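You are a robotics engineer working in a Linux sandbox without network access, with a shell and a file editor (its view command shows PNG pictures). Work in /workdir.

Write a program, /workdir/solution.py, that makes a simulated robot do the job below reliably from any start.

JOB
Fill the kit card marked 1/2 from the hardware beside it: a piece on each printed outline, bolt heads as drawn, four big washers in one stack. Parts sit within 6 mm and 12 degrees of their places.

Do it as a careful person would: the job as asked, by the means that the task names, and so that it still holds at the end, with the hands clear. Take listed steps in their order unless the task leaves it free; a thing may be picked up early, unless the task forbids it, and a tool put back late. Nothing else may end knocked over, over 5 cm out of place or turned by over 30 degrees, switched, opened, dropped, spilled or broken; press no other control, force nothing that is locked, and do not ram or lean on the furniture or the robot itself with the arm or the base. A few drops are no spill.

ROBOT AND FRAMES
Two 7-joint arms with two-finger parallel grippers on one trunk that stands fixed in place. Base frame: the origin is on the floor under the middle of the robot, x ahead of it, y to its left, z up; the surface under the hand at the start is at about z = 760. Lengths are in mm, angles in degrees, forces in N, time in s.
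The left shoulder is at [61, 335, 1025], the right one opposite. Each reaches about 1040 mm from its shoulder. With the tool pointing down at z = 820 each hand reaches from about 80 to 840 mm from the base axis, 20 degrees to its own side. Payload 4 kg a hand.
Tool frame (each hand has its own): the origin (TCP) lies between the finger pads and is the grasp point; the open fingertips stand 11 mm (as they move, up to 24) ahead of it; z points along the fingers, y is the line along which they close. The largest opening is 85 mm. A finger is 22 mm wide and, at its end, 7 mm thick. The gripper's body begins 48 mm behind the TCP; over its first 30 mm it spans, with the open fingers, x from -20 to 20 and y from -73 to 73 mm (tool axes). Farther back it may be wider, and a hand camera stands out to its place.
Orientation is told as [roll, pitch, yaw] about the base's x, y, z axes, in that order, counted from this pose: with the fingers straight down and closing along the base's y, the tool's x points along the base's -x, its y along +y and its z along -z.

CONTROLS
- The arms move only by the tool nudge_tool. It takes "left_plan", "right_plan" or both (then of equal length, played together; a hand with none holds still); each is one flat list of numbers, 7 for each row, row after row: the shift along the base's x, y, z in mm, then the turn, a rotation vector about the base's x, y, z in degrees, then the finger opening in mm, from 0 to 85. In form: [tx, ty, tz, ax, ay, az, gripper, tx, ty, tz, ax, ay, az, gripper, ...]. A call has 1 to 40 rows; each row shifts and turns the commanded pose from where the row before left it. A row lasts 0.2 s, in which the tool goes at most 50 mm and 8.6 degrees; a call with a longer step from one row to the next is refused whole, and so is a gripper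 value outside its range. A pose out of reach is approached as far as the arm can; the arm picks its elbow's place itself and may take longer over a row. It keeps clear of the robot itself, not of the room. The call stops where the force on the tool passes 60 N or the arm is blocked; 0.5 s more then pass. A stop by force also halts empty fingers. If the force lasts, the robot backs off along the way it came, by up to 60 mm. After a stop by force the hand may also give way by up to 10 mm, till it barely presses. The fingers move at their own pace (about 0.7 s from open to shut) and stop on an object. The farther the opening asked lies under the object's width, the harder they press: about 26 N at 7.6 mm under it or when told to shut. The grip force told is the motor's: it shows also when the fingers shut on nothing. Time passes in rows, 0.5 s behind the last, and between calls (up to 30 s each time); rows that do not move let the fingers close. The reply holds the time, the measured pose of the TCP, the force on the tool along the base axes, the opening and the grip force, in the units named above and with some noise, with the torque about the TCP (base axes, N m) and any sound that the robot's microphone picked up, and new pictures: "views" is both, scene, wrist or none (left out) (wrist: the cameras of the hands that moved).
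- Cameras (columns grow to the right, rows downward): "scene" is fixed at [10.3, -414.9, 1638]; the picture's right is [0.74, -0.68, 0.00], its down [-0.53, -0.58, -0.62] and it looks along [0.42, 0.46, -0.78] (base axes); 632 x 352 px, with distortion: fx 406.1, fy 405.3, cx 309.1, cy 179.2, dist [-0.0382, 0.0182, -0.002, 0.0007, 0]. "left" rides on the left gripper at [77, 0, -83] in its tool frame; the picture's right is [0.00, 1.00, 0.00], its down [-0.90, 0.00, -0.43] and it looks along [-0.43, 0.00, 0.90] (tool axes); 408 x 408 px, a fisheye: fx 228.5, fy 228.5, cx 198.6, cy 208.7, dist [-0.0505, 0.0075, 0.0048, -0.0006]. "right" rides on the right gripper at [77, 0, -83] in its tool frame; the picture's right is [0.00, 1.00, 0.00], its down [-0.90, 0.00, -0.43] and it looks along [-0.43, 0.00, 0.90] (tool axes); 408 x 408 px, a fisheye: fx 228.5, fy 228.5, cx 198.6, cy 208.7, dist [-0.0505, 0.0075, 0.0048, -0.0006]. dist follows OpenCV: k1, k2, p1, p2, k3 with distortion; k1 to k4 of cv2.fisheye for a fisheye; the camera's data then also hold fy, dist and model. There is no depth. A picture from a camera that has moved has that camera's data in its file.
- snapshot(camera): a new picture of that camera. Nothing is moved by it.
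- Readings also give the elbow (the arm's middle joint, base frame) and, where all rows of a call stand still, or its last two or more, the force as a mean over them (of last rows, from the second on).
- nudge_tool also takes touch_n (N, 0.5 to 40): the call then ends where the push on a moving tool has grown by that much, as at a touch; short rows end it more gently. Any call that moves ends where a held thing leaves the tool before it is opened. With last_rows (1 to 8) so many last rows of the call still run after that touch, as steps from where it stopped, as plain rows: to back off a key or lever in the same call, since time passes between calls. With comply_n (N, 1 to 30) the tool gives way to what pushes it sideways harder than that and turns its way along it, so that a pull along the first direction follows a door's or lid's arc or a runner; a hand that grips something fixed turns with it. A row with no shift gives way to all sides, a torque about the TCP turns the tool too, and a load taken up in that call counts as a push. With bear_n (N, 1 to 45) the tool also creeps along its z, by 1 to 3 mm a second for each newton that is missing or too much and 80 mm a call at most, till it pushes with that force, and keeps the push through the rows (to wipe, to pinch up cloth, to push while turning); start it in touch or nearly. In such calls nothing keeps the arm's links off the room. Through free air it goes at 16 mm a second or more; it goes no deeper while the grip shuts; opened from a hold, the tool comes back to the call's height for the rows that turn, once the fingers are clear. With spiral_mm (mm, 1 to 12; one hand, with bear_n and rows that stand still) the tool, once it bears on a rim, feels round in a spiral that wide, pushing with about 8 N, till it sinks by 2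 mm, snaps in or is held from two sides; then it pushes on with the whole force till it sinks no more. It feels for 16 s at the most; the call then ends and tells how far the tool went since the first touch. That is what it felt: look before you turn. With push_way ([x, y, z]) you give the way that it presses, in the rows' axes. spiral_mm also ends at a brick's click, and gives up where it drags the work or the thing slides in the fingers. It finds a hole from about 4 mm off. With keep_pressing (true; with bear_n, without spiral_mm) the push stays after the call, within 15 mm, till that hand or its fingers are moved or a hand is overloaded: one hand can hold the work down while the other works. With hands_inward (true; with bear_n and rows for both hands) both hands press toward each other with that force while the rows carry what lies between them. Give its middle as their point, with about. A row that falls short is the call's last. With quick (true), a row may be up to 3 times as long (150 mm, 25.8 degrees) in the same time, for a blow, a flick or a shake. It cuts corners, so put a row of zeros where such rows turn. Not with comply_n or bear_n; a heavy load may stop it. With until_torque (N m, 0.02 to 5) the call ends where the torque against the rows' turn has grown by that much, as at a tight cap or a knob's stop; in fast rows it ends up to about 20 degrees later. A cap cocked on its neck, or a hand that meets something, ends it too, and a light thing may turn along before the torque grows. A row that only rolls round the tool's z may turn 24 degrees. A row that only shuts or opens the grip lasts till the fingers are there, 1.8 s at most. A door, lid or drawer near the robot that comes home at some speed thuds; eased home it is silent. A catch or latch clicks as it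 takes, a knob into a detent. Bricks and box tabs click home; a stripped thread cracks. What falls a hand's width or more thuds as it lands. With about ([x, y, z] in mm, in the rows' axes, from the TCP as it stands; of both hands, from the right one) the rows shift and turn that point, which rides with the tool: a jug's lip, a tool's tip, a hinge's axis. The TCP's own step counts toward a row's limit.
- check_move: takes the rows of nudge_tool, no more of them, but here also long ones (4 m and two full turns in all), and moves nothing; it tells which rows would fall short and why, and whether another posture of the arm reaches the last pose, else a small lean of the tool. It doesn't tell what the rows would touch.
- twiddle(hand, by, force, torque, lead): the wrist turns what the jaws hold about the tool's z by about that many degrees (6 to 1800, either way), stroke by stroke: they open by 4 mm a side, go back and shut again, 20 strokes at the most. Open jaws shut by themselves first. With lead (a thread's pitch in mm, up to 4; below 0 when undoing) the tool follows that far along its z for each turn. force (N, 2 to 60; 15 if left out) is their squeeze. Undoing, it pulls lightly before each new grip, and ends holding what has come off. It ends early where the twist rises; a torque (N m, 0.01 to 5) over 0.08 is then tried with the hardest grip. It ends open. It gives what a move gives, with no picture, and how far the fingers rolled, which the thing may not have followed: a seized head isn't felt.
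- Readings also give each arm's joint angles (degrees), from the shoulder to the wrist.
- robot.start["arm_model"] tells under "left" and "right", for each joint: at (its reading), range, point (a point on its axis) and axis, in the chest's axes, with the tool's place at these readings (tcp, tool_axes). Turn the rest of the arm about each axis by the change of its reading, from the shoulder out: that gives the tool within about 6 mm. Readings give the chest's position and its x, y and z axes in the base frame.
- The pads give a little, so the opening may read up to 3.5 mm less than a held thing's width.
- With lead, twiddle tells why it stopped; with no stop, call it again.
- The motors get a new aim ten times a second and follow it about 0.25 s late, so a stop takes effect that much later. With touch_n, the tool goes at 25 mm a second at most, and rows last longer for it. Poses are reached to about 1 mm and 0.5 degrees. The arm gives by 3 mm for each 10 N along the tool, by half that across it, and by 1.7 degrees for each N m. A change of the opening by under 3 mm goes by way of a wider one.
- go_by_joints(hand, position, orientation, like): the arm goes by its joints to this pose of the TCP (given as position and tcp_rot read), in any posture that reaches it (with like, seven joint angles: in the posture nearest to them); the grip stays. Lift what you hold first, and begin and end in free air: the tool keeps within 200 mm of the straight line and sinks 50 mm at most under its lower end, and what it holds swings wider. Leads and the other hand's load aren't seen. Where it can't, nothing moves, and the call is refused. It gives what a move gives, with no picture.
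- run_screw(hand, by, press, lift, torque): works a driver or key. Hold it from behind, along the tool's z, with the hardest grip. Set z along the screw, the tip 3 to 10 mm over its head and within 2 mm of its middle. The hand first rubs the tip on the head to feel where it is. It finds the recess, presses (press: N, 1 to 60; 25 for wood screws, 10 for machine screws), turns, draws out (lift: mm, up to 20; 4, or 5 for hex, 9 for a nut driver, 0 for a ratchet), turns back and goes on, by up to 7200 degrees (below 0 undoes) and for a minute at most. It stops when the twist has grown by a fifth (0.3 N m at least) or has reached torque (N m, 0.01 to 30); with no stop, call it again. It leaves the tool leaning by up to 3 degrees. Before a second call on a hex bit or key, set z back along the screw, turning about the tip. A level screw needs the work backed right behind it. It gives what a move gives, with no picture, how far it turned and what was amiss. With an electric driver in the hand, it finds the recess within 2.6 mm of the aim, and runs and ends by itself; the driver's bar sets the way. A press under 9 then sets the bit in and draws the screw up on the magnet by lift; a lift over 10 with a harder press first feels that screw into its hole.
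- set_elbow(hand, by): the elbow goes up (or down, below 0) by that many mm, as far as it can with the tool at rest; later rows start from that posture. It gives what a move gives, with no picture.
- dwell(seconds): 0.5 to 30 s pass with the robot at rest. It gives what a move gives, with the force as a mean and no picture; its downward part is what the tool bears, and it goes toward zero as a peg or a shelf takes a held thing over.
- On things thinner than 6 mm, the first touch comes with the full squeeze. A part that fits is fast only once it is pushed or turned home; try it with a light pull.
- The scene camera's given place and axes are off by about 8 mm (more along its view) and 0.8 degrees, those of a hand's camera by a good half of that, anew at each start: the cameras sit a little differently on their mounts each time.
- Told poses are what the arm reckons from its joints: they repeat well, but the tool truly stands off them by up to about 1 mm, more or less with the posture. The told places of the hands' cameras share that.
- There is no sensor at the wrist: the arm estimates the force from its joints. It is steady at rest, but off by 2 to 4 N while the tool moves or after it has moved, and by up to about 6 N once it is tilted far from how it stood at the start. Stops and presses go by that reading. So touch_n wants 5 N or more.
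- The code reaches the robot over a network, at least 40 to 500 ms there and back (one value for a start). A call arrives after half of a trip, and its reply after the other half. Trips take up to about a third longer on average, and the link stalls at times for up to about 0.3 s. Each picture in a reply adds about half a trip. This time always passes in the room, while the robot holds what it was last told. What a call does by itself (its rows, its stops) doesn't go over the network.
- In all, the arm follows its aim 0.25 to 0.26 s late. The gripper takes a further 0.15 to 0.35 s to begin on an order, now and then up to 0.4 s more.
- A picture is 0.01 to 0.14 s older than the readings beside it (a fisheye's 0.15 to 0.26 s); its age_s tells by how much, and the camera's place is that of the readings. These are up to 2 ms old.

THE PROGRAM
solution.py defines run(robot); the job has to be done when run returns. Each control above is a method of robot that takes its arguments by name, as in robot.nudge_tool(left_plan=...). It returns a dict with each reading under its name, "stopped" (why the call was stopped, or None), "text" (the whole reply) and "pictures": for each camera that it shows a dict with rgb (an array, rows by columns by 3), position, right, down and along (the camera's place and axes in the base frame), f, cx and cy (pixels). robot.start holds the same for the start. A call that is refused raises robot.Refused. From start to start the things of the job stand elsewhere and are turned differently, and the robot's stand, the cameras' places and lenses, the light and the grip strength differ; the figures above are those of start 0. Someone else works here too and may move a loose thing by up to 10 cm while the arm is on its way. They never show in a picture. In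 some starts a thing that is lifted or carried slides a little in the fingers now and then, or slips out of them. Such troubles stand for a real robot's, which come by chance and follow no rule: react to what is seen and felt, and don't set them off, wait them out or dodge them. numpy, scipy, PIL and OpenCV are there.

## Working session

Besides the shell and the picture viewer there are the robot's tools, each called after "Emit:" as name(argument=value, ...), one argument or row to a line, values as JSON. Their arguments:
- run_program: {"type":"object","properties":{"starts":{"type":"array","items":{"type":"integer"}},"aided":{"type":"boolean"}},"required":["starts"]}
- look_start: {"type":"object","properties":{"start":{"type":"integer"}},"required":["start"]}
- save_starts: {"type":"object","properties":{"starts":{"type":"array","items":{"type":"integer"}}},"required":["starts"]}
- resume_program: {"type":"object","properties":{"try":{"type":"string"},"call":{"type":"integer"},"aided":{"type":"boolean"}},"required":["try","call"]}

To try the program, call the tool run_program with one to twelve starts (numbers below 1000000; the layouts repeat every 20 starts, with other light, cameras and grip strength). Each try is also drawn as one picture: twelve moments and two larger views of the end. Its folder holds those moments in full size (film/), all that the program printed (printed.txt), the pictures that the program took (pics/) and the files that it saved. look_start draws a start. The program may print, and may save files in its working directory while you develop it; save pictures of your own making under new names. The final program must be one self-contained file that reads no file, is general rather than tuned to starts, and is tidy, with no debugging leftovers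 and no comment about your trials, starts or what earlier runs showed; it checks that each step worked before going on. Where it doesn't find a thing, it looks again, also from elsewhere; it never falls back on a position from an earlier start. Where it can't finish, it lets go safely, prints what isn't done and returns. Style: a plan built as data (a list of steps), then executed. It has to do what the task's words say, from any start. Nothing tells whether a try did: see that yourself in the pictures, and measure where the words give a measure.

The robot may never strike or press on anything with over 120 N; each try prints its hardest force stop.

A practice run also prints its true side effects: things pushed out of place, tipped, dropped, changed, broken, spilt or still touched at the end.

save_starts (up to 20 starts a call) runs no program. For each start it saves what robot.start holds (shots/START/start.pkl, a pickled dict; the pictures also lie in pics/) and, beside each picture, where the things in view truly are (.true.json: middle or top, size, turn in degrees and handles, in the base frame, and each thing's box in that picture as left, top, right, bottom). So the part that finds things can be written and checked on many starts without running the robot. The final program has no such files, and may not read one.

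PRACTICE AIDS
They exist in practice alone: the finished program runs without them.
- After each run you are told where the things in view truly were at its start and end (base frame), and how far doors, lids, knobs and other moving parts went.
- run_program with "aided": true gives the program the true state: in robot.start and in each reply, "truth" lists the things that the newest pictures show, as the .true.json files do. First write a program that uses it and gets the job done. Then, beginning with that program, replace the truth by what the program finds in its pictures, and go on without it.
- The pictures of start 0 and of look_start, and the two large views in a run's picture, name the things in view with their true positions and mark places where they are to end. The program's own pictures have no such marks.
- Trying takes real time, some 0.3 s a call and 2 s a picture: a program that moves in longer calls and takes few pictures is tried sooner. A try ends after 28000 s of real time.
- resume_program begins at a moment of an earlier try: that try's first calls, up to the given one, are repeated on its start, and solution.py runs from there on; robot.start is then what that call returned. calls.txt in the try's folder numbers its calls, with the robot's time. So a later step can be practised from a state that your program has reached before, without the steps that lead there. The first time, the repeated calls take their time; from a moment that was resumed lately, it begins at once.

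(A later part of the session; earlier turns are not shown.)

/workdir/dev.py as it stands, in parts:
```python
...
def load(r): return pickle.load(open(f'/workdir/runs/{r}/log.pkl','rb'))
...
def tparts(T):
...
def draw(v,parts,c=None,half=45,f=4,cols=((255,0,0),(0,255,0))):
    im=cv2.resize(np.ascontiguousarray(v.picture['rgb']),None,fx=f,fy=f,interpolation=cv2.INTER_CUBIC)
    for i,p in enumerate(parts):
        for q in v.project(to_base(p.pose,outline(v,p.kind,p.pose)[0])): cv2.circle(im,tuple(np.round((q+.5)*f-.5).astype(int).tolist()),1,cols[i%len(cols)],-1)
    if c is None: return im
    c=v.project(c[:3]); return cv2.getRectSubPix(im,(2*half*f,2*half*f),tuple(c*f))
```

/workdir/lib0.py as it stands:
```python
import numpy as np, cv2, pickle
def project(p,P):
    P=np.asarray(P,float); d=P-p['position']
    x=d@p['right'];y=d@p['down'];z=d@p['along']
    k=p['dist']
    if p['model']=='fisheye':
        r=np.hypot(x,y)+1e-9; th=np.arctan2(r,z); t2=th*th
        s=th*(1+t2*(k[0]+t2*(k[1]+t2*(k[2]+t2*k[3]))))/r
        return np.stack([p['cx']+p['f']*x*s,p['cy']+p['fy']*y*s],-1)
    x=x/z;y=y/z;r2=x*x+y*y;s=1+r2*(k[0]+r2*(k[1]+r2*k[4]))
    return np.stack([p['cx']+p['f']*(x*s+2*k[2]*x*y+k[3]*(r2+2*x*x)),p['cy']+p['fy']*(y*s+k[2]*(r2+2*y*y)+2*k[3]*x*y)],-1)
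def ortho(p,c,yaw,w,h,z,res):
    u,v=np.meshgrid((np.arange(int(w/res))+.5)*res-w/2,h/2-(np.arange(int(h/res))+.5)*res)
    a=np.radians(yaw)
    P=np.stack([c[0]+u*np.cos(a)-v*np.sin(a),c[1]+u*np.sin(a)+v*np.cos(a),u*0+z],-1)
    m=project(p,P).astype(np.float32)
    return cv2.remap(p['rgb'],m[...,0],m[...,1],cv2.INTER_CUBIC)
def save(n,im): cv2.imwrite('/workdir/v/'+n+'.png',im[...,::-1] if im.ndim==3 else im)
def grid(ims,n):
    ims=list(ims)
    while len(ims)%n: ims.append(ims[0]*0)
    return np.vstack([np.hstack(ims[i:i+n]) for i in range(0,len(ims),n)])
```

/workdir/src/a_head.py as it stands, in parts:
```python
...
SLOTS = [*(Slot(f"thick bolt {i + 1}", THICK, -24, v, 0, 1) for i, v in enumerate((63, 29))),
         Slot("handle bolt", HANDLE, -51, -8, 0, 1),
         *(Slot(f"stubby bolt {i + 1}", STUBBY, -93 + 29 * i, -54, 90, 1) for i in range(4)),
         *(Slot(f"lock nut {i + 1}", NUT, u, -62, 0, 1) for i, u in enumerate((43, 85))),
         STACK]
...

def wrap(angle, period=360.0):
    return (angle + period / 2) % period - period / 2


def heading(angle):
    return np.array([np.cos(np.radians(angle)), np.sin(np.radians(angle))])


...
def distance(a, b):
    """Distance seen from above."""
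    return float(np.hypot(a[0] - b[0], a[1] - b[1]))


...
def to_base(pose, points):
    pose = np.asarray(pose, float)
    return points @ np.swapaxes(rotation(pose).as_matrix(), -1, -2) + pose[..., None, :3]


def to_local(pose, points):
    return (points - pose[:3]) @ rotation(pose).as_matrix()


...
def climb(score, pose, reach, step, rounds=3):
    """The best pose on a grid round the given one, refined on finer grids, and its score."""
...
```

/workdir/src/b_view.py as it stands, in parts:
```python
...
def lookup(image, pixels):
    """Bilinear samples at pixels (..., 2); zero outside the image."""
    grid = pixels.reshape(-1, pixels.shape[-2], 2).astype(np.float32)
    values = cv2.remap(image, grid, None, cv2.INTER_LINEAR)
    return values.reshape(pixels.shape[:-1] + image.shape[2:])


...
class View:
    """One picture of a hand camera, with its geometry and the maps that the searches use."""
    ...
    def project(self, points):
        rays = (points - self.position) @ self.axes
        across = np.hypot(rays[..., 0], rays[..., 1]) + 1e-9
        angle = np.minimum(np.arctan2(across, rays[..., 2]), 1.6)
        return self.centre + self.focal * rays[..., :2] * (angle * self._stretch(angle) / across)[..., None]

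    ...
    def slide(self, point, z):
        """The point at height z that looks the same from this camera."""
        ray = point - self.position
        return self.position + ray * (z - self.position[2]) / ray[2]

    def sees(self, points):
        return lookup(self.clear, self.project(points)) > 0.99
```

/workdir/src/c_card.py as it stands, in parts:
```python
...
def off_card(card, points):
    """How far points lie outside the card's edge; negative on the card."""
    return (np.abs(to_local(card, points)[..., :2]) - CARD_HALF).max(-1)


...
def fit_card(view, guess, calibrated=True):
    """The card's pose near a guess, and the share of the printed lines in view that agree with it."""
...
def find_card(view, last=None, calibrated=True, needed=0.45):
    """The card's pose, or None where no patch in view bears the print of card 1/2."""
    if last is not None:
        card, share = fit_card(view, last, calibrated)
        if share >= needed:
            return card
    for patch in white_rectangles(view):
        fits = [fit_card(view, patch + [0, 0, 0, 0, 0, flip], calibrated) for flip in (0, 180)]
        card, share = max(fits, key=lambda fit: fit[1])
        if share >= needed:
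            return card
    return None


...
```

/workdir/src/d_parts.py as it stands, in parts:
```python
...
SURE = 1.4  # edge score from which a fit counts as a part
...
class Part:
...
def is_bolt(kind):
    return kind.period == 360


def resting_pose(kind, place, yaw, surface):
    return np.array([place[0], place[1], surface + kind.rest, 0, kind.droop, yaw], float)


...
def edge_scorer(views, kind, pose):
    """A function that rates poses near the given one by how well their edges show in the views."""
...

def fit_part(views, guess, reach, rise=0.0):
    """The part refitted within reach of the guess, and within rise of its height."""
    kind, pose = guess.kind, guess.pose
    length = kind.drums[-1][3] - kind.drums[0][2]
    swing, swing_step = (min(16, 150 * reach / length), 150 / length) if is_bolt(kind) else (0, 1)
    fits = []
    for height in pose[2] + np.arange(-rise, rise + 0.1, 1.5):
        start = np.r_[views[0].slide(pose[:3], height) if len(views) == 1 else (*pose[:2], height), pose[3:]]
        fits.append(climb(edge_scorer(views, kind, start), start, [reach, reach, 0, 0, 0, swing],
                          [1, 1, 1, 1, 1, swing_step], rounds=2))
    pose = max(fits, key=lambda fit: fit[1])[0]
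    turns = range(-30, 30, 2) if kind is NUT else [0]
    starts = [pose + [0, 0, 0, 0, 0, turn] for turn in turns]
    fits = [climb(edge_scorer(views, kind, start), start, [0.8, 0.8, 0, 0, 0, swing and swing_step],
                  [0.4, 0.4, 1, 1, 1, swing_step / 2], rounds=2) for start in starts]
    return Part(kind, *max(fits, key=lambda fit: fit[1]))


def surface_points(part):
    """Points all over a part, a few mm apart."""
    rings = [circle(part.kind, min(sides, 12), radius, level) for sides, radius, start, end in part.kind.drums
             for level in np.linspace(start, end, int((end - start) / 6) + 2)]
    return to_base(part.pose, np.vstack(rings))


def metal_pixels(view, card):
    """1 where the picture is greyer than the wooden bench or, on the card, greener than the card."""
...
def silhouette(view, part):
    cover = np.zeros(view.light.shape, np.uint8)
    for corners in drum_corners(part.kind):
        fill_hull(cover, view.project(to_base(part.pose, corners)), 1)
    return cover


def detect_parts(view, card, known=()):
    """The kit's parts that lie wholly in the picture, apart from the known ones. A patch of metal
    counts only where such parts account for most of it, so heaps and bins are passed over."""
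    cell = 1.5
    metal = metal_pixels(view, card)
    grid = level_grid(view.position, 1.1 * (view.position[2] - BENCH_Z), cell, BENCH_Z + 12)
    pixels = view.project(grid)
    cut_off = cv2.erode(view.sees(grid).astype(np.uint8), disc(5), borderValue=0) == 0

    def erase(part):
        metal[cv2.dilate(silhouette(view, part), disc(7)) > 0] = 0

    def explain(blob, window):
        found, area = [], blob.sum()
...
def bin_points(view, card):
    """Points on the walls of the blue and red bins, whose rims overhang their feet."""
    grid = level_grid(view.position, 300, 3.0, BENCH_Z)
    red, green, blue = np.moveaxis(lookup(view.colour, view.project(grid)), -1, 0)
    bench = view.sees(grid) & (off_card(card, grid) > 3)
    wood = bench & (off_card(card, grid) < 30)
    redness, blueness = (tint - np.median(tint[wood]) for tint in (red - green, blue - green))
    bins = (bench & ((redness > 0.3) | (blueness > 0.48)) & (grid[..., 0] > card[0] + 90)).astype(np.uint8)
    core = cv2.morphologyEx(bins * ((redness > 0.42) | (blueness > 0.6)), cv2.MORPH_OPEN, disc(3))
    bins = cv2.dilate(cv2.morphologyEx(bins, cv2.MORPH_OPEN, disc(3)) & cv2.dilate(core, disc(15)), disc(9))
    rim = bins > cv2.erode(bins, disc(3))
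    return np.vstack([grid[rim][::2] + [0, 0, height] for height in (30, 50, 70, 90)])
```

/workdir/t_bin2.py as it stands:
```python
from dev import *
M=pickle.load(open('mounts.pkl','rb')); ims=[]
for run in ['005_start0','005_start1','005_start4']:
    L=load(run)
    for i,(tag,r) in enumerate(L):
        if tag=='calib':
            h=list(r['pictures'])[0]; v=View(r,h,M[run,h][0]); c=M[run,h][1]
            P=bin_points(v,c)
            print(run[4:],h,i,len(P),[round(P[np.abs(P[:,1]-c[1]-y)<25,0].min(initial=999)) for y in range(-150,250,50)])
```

```bash
cd /workdir && sed -i 's/grid\[rim\]\[::2\]/grid[rim]/; s/1\.1 \* (view.position\[2\] - BENCH_Z)/1.2 * (view.position[2] - BENCH_Z)/' src/d_parts.py && python t_bin2.py && cat > t_d2.py <<'E'
from dev import *
M=pickle.load(open('mounts.pkl','rb')); ims=[]
for run,i in [('005_start4',7),('005_start4',18),('005_start1',82),('005_start4',48)]:
    tag,r=load(run)[i]
    h=list(r['pictures'])[0]; v=View(r,h,M[run,h][0]); c=M[run,h][1]
    D=detect_parts(v,c); T=tparts(r['truth'])
    print([(d.kind.name,d.pose[[0,1,2,5]].round().tolist(),round(d.score,1)) for d in D])
    print('   T',[(d.kind.name,d.pose[[0,1,5]].round().tolist(),round(fit_part([v],d,4).score,1)) for d in T if v.sees(surface_points(d)).all()])
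    ims+=[draw(v,D,f=1),np.dstack([metal_pixels(v,c)*255]*3)]
save('a',mosaic(ims,4))
E
python t_d2.py
```

```text
start0 left 2 1264 [658, 637, 637, 637, 637, 637, 637, 640]
start0 left 3 980 [999, 636, 633, 636, 636, 636, 684, 747]
start0 left 4 1196 [676, 637, 637, 637, 637, 637, 637, 637]
start0 right 44 1232 [658, 637, 637, 637, 634, 634, 634, 637]
start0 right 45 1000 [999, 635, 635, 635, 635, 635, 683, 722]
start0 right 46 1184 [673, 637, 637, 637, 634, 634, 634, 634]
start1 left 2 352 [999, 999, 999, 999, 999, 582, 582, 582]
start1 left 3 916 [999, 585, 585, 585, 585, 585, 597, 639]
start1 left 4 1100 [604, 586, 586, 586, 586, 583, 583, 999]
start1 right 44 336 [999, 999, 999, 999, 999, 582, 582, 582]
start1 right 45 928 [999, 586, 586, 586, 583, 583, 586, 637]
start1 right 46 1060 [602, 587, 584, 587, 584, 584, 584, 999]
start4 left 2 780 [999, 487, 484, 508, 487, 484, 484, 487]
start4 left 3 892 [999, 483, 483, 483, 486, 483, 519, 588]
start4 left 4 1204 [516, 486, 486, 486, 486, 483, 483, 486]
start4 right 44 764 [999, 488, 485, 999, 488, 485, 485, 488]
start4 right 45 860 [999, 483, 483, 486, 486, 486, 495, 534]
start4 right 46 1144 [513, 486, 483, 483, 486, 483, 483, 486]
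[('thick bolt', [331.0, 76.0, 770.0, 3.0], 2.4), ('handle bolt', [341.0, 237.0, 768.0, 159.0], 2.7)]
   T [('thick bolt', [335.0, 75.0, 3.0], 2.5), ('handle bolt', [341.0, 235.0, 160.0], 2.7)]
[('handle bolt', [353.0, 135.0, 768.0, 358.0], 2.1), ('stubby bolt', [263.0, 139.0, 768.0, 180.0], 2.2), ('handle bolt', [340.0, 237.0, 768.0, 159.0], 2.5)]
   T [('thick bolt', [330.0, 135.0, -2.0], 2.4), ('handle bolt', [341.0, 235.0, 160.0], 2.5)]
[('washer', [548.0, -466.0, 782.0, 0.0], 3.8), ('washer', [547.0, -416.0, 782.0, 0.0], 3.7), ('stubby bolt', [449.0, -329.0, 768.0, 182.0], 2.3)]
   T [('stubby bolt', [454.0, -327.0, 13.0], 2.2), ('washer', [547.0, -416.0, -89.0], 3.7), ('washer', [548.0, -466.0, -89.0], 3.8)]
[('lock nut', [245.0, -469.0, 768.0, -16.0], 2.7), ('washer', [459.0, -462.0, 782.0, 0.0], 3.0), ('washer', [457.0, -413.0, 782.0, 0.0], 2.5), ('stubby bolt', [282.0, -407.0, 768.0, -3.0], 2.5), ('washer', [460.0, -353.0, 762.0, 0.0], 1.6), ('stubby bolt', [275.0, -337.0, 768.0, 3.0], 2.7), ('stubby bolt', [329.0, -276.0, 768.0, 16.0], 2.3), ('stubby bolt', [252.0, -270.0, 768.0, 335.0], 2.5)]
   T [('stubby bolt', [253.0, -272.0, -20.0], 2.5), ('stubby bolt', [275.0, -338.0, 5.0], 2.7), ('stubby bolt', [283.0, -408.0, -3.0], 2.5), ('stubby bolt', [329.0, -276.0, 20.0], 2.3), ('lock nut', [355.0, -347.0, 153.0], 2.2), ('lock nut', [245.0, -470.0, 38.0], 2.7), ('washer', [453.0, -312.0, -87.0], 1.6), ('washer', [455.0, -362.0, -87.0], 1.8), ('washer', [458.0, -412.0, -87.0], 2.5), ('washer', [460.0, -462.0, -87.0], 3.0)]
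```

View /workdir/v/a.png

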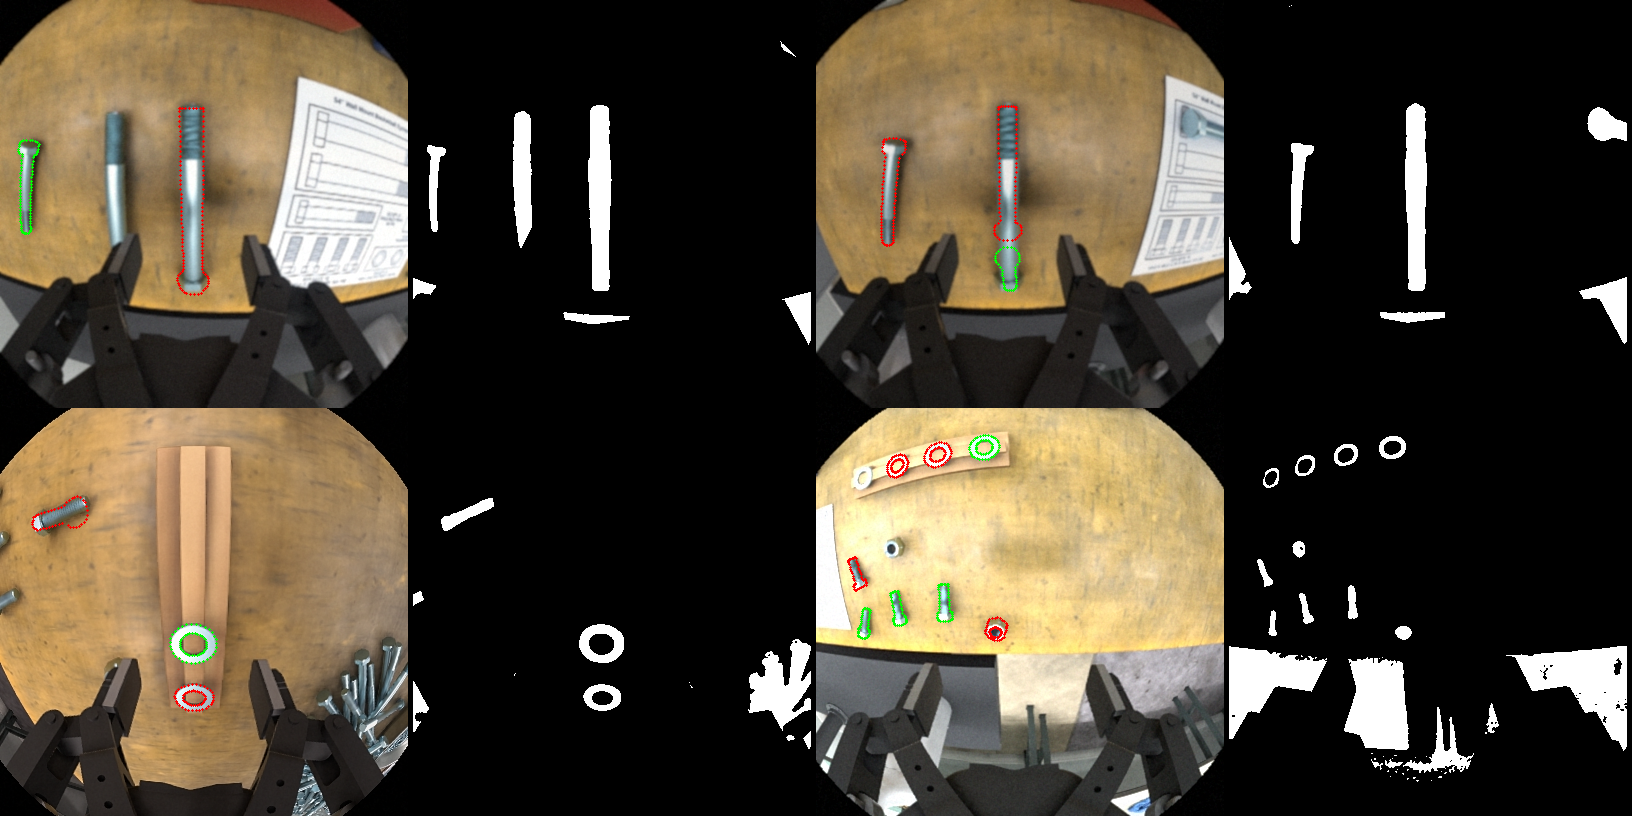

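```bash
cd /workdir && cat > t_dir.py <<'E'
from dev import *
M=pickle.load(open('mounts.pkl','rb')); R=[]
for run in ['005_start0','005_start1','005_start4']:
    for i,(tag,r) in enumerate(load(run)):
        if tag[:5] not in('surve','hover','final','calib'): continue
        h=list(r['pictures'])[0]; v=View(r,h,M[run,h][0]); c=M[run,h][1]
        for t in tparts(r['truth']):
            if not is_bolt(t.kind) or not v.sees(surface_points(t)).all(): continue
            cam=to_local(t.pose,v.position); ang=np.degrees(np.arctan2(cam[:2],cam[2]))
            if np.hypot(*cam[:2])>1.1*cam[2]: continue
            a=fit_part([v],t,4); b=fit_part([v],Part(t.kind,t.pose+[0,0,0,0,0,180]),6)
            def cue(p):
                L=p.kind.drums[-1][3]; rr=p.kind.drums[0][1]; w=p.kind.width/2
                H=np.array([(-L+x,y,rr*.85) for x in (2,4,6) for y in np.linspace(-.7*rr,.7*rr,7)])
                T=np.array([(L-x,y,w*.85) for x in (3,6,9) for y in np.linspace(-.6*w,.6*w,7)])
                f=lambda P:lookup(v.light,v.project(to_base(p.pose,P))[None]).mean()
                return f(H)-f(T)
            R.append((t.kind.width*100+t.kind.drums[-1][3]*2,off_card(c,t.pose[:3])<0,*ang,a.score,b.score,cue(a),cue(b),to_local(t.pose,a.pose[:3])[0]))
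R=np.array(R,float); np.save('dir.npy',R)
np.set_printoptions(precision=2)
for k in np.unique(R[:,0]):
  for on in (0,1):
    for lo,hi in((-50,-20),(-20,0),(0,20),(20,50)):
        S=R[(R[:,0]==k)&(R[:,1]==on)&(R[:,2]>lo)&(R[:,2]<=hi)]
        if len(S): print(k,on,lo,len(S),'margin',np.percentile(S[:,4]-S[:,5],[0,50]),'cue',np.percentile(S[:,6]-S[:,7],[0,10,50]),'min score',S[:,4].min().round(2),'along',np.percentile(S[:,8],[0,50,100]))
E
time python t_dir.py
```

```text
1242.5 0 -50 1 margin [0.56 0.56] cue [0.34 0.34 0.34] min score 2.32 along [-1.05 -1.05 -1.05]
1242.5 0 -20 5 margin [0.23 0.42] cue [-0.13  0.03  0.53] min score 2.29 along [-1.67 -1.43 -0.23]
1242.5 0 0 34 margin [0.18 0.4 ] cue [0.41 0.54 0.78] min score 2.2 along [-3.61 -1.18  0.69]
1242.5 0 20 48 margin [-0.01  0.18] cue [0.46 0.55 0.9 ] min score 2.13 along [-2.96 -1.2   0.75]
1242.5 1 -20 4 margin [0.59 0.75] cue [0.52 0.55 0.68] min score 2.35 along [0.5  0.61 0.83]
1242.5 1 0 18 margin [-0.    0.27] cue [-0.22  0.14  0.35] min score 1.97 along [-0.75  0.39  1.34]
1242.5 1 20 7 margin [0.09 0.28] cue [0.01 0.02 0.09] min score 2.1 along [-0.61  0.25  0.92]
1297.5 0 -50 5 margin [0.38 0.5 ] cue [0.66 0.69 0.83] min score 2.26 along [0.24 1.08 1.7 ]
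1297.5 0 -20 2 margin [0.27 0.43] cue [0.72 0.72 0.74] min score 2.24 along [0.51 1.12 1.73]
1297.5 0 0 1 margin [0.35 0.35] cue [1.37 1.37 1.37] min score 2.51 along [-0.29 -0.29 -0.29]
1297.5 0 20 3 margin [0.22 0.23] cue [0.59 0.62 0.73] min score 2.47 along [-1.28 -0.05  0.67]
1297.5 1 -50 1 margin [0.84 0.84] cue [0.32 0.32 0.32] min score 2.2 along [-1.57 -1.57 -1.57]
1297.5 1 -20 9 margin [0.69 0.91] cue [0.3  0.33 0.39] min score 1.95 along [-1.84 -1.42 -0.77]
1297.5 1 0 9 margin [0.34 0.6 ] cue [0.41 0.57 0.79] min score 1.77 along [-1.49 -0.89 -0.24]
1297.5 1 20 9 margin [0.62 0.68] cue [0.37 0.39 0.64] min score 2.25 along [-1.24 -0.16  0.37]
1750.0 0 -50 2 margin [0.37 0.39] cue [1.12 1.14 1.23] min score 2.17 along [0.32 0.61 0.9 ]
1750.0 0 0 17 margin [0.38 0.55] cue [0.37 0.58 1.05] min score 2.38 along [-2.51 -1.61  1.79]
1750.0 0 20 5 margin [0.65 0.71] cue [0.28 0.33 0.45] min score 2.43 along [-2.94 -0.97  0.14]
1750.0 1 -50 14 margin [0.78 0.91] cue [-0.16  0.01  0.32] min score 2.05 along [-1.93 -1.47 -0.49]
1750.0 1 0 18 margin [0.51 0.63] cue [0.18 0.18 0.49] min score 1.9 along [-2.59 -1.76 -0.75]
1750.0 1 20 12 margin [0.63 0.72] cue [0.13 0.19 0.32] min score 2.1 along [-1.73 -1.    1.01]
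real	0m16.063s
user	0m16.109s
sys	0m0.269s
```

```bash
cd /workdir && python - <<'E'
p='src/d_parts.py'; s=open(p).read()
s=s.replace('''def fit_part(views, guess, reach, rise=0.0):
    """The part refitted within reach of the guess, and within rise of its height."""
''','''def head_shine(views, kind, pose):
    """How much lighter the top of a bolt's head is than its thread."""
    (_, head, start, _), (_, shank, _, end) = kind.drums
    tops = np.array([[(x + inward * step, radius * side, 0.85 * radius)
                      for step in (2, 4, 6) for side in np.linspace(-0.65, 0.65, 7)]
                     for x, inward, radius in ((start, 1, head), (end, -1.5, shank))])
    light = np.mean([lookup(view.light, view.project(to_base(pose, tops))).mean(1) for view in views], 0)
    return float(np.clip(light[0] - light[1], -0.4, 0.4))


def fit_part(views, guess, reach):
    """The part refitted within reach of the guess."""
''')
s=s.replace('''    fits = []
    for height in pose[2] + np.arange(-rise, rise + 0.1, 1.5):
        start = np.r_[views[0].slide(pose[:3], height) if len(views) == 1 else (*pose[:2], height), pose[3:]]
        fits.append(climb(edge_scorer(views, kind, start), start, [reach, reach, 0, 0, 0, swing],
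                          [1, 1, 1, 1, 1, swing_step], rounds=2))
    pose = max(fits, key=lambda fit: fit[1])[0]
''','''    pose, _ = climb(edge_scorer(views, kind, pose), pose, [reach, reach, 0, 0, 0, swing],
                    [1, 1, 1, 1, 1, swing_step], rounds=2)
''')
s=s.replace('''    return Part(kind, *max(fits, key=lambda fit: fit[1]))
''','''    pose, score = max(fits, key=lambda fit: fit[1])
    return Part(kind, pose, score + (0.5 * head_shine(views, kind, pose) if is_bolt(kind) else 0))


def confirm_part(views, guess, reach):
    """The part as it lies near the guess, a bolt either way round; None where there is none."""
    fit = fit_part(views, guess, reach)
    if is_bolt(guess.kind):
        flipped = fit_part(views, Part(guess.kind, fit.pose + HALF_TURN), 6)
        fit = flipped if flipped.score > fit.score + 0.15 else fit
    return fit if fit.score > SURE else None
''')
open(p,'w').write(s)
p='src/a_head.py'; s=open(p).read()
s=s.replace('''def wrap(angle''','''HALF_TURN = np.array([0, 0, 0, 0, 0, 180.0])


def wrap(angle''')
open(p,'w').write(s)
p='src/c_card.py'; s=open(p).read()
s=s.replace("fit_card(view, patch + [0, 0, 0, 0, 0, flip], calibrated) for flip in (0, 180)","fit_card(view, guess, calibrated) for guess in (patch, patch + HALF_TURN)")
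open(p,'w').write(s)
E
cat > t_empty.py <<'E'
from dev import *
M=pickle.load(open('mounts.pkl','rb')); R={}
for run in ['005_start0','005_start1','005_start4']:
    for i,(tag,r) in enumerate(load(run)):
        if tag[:5] not in('final','calib','check'): continue
        h=list(r['pictures'])[0]; v=View(r,h,M[run,h][0]); c=M[run,h][1]; T=tparts(r['truth']); m=metal_pixels(v,c)
        for s in SLOTS[:-1]:
            g=Part(s.kind,resting_pose(s.kind,to_base(c,np.array([[s.u,s.v,0.]]))[0],c[5]+s.turn,763))
            if not v.sees(surface_points(g)).all() or distance(g.pose,v.position)>0.9*(v.position[2]-763): continue
            full=any(distance(t.pose,g.pose)<6 for t in T)
            f=fit_part([v],g,7)
            R.setdefault((s.kind.name,str(full)),[]).append((f.score,m[silhouette(v,f)>0].mean()))
            if full and is_bolt(s.kind):
              for sg in(-1,1):
                g2=Part(g.kind,g.pose+np.r_[sg*16*heading(g.pose[5]),0,0,0,0]); f=fit_part([v],g2,7); R.setdefault((s.kind.name,'shift'),[]).append((f.score,m[silhouette(v,f)>0].mean()))
np.set_printoptions(precision=2)
for k in sorted(R): print(k,len(R[k]),np.percentile(R[k],[0,10,50,90,100],axis=0).T.tolist().__repr__()[:0],*np.percentile(R[k],[0,10,50,90,100],axis=0).T)
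E
time python t_empty.py
```

```text
('handle bolt', 'False') 10  [0.34 0.38 0.57 0.76 0.98] [0. 0. 0. 0. 0.]
('handle bolt', 'True') 44  [1.97 2.11 2.36 2.75 2.81] [0.7  0.77 0.88 0.94 0.96]
('handle bolt', 'shift') 88  [0.83 1.07 1.64 1.99 2.23] [0.51 0.65 0.77 0.87 0.91]
('lock nut', 'False') 54  [0.14 0.3  0.39 0.52 0.69] [0.   0.   0.   0.   0.03]
('lock nut', 'True') 22  [2.09 2.13 2.39 2.51 2.72] [0.59 0.63 0.79 0.94 0.97]
('stubby bolt', 'False') 104  [0.2  0.3  0.52 0.81 1.05] [0. 0. 0. 0. 0.]
('stubby bolt', 'True') 49  [2.11 2.25 2.39 2.57 2.72] [0.73 0.8  0.87 0.93 0.95]
('stubby bolt', 'shift') 98  [0.77 0.92 1.6  1.89 2.07] [0.37 0.46 0.7  0.8  0.86]
('thick bolt', 'False') 16  [0.16 0.27 0.51 0.69 0.75] [0.   0.   0.   0.01 0.04]
('thick bolt', 'True') 73  [1.91 2.14 2.34 2.55 2.71] [0.51 0.58 0.8  0.92 0.95]
('thick bolt', 'shift') 146  [0.86 1.05 1.59 1.93 2.09] [0.45 0.5  0.72 0.87 0.93]
real	0m37.456s
user	0m37.790s
sys	0m0.697s
```

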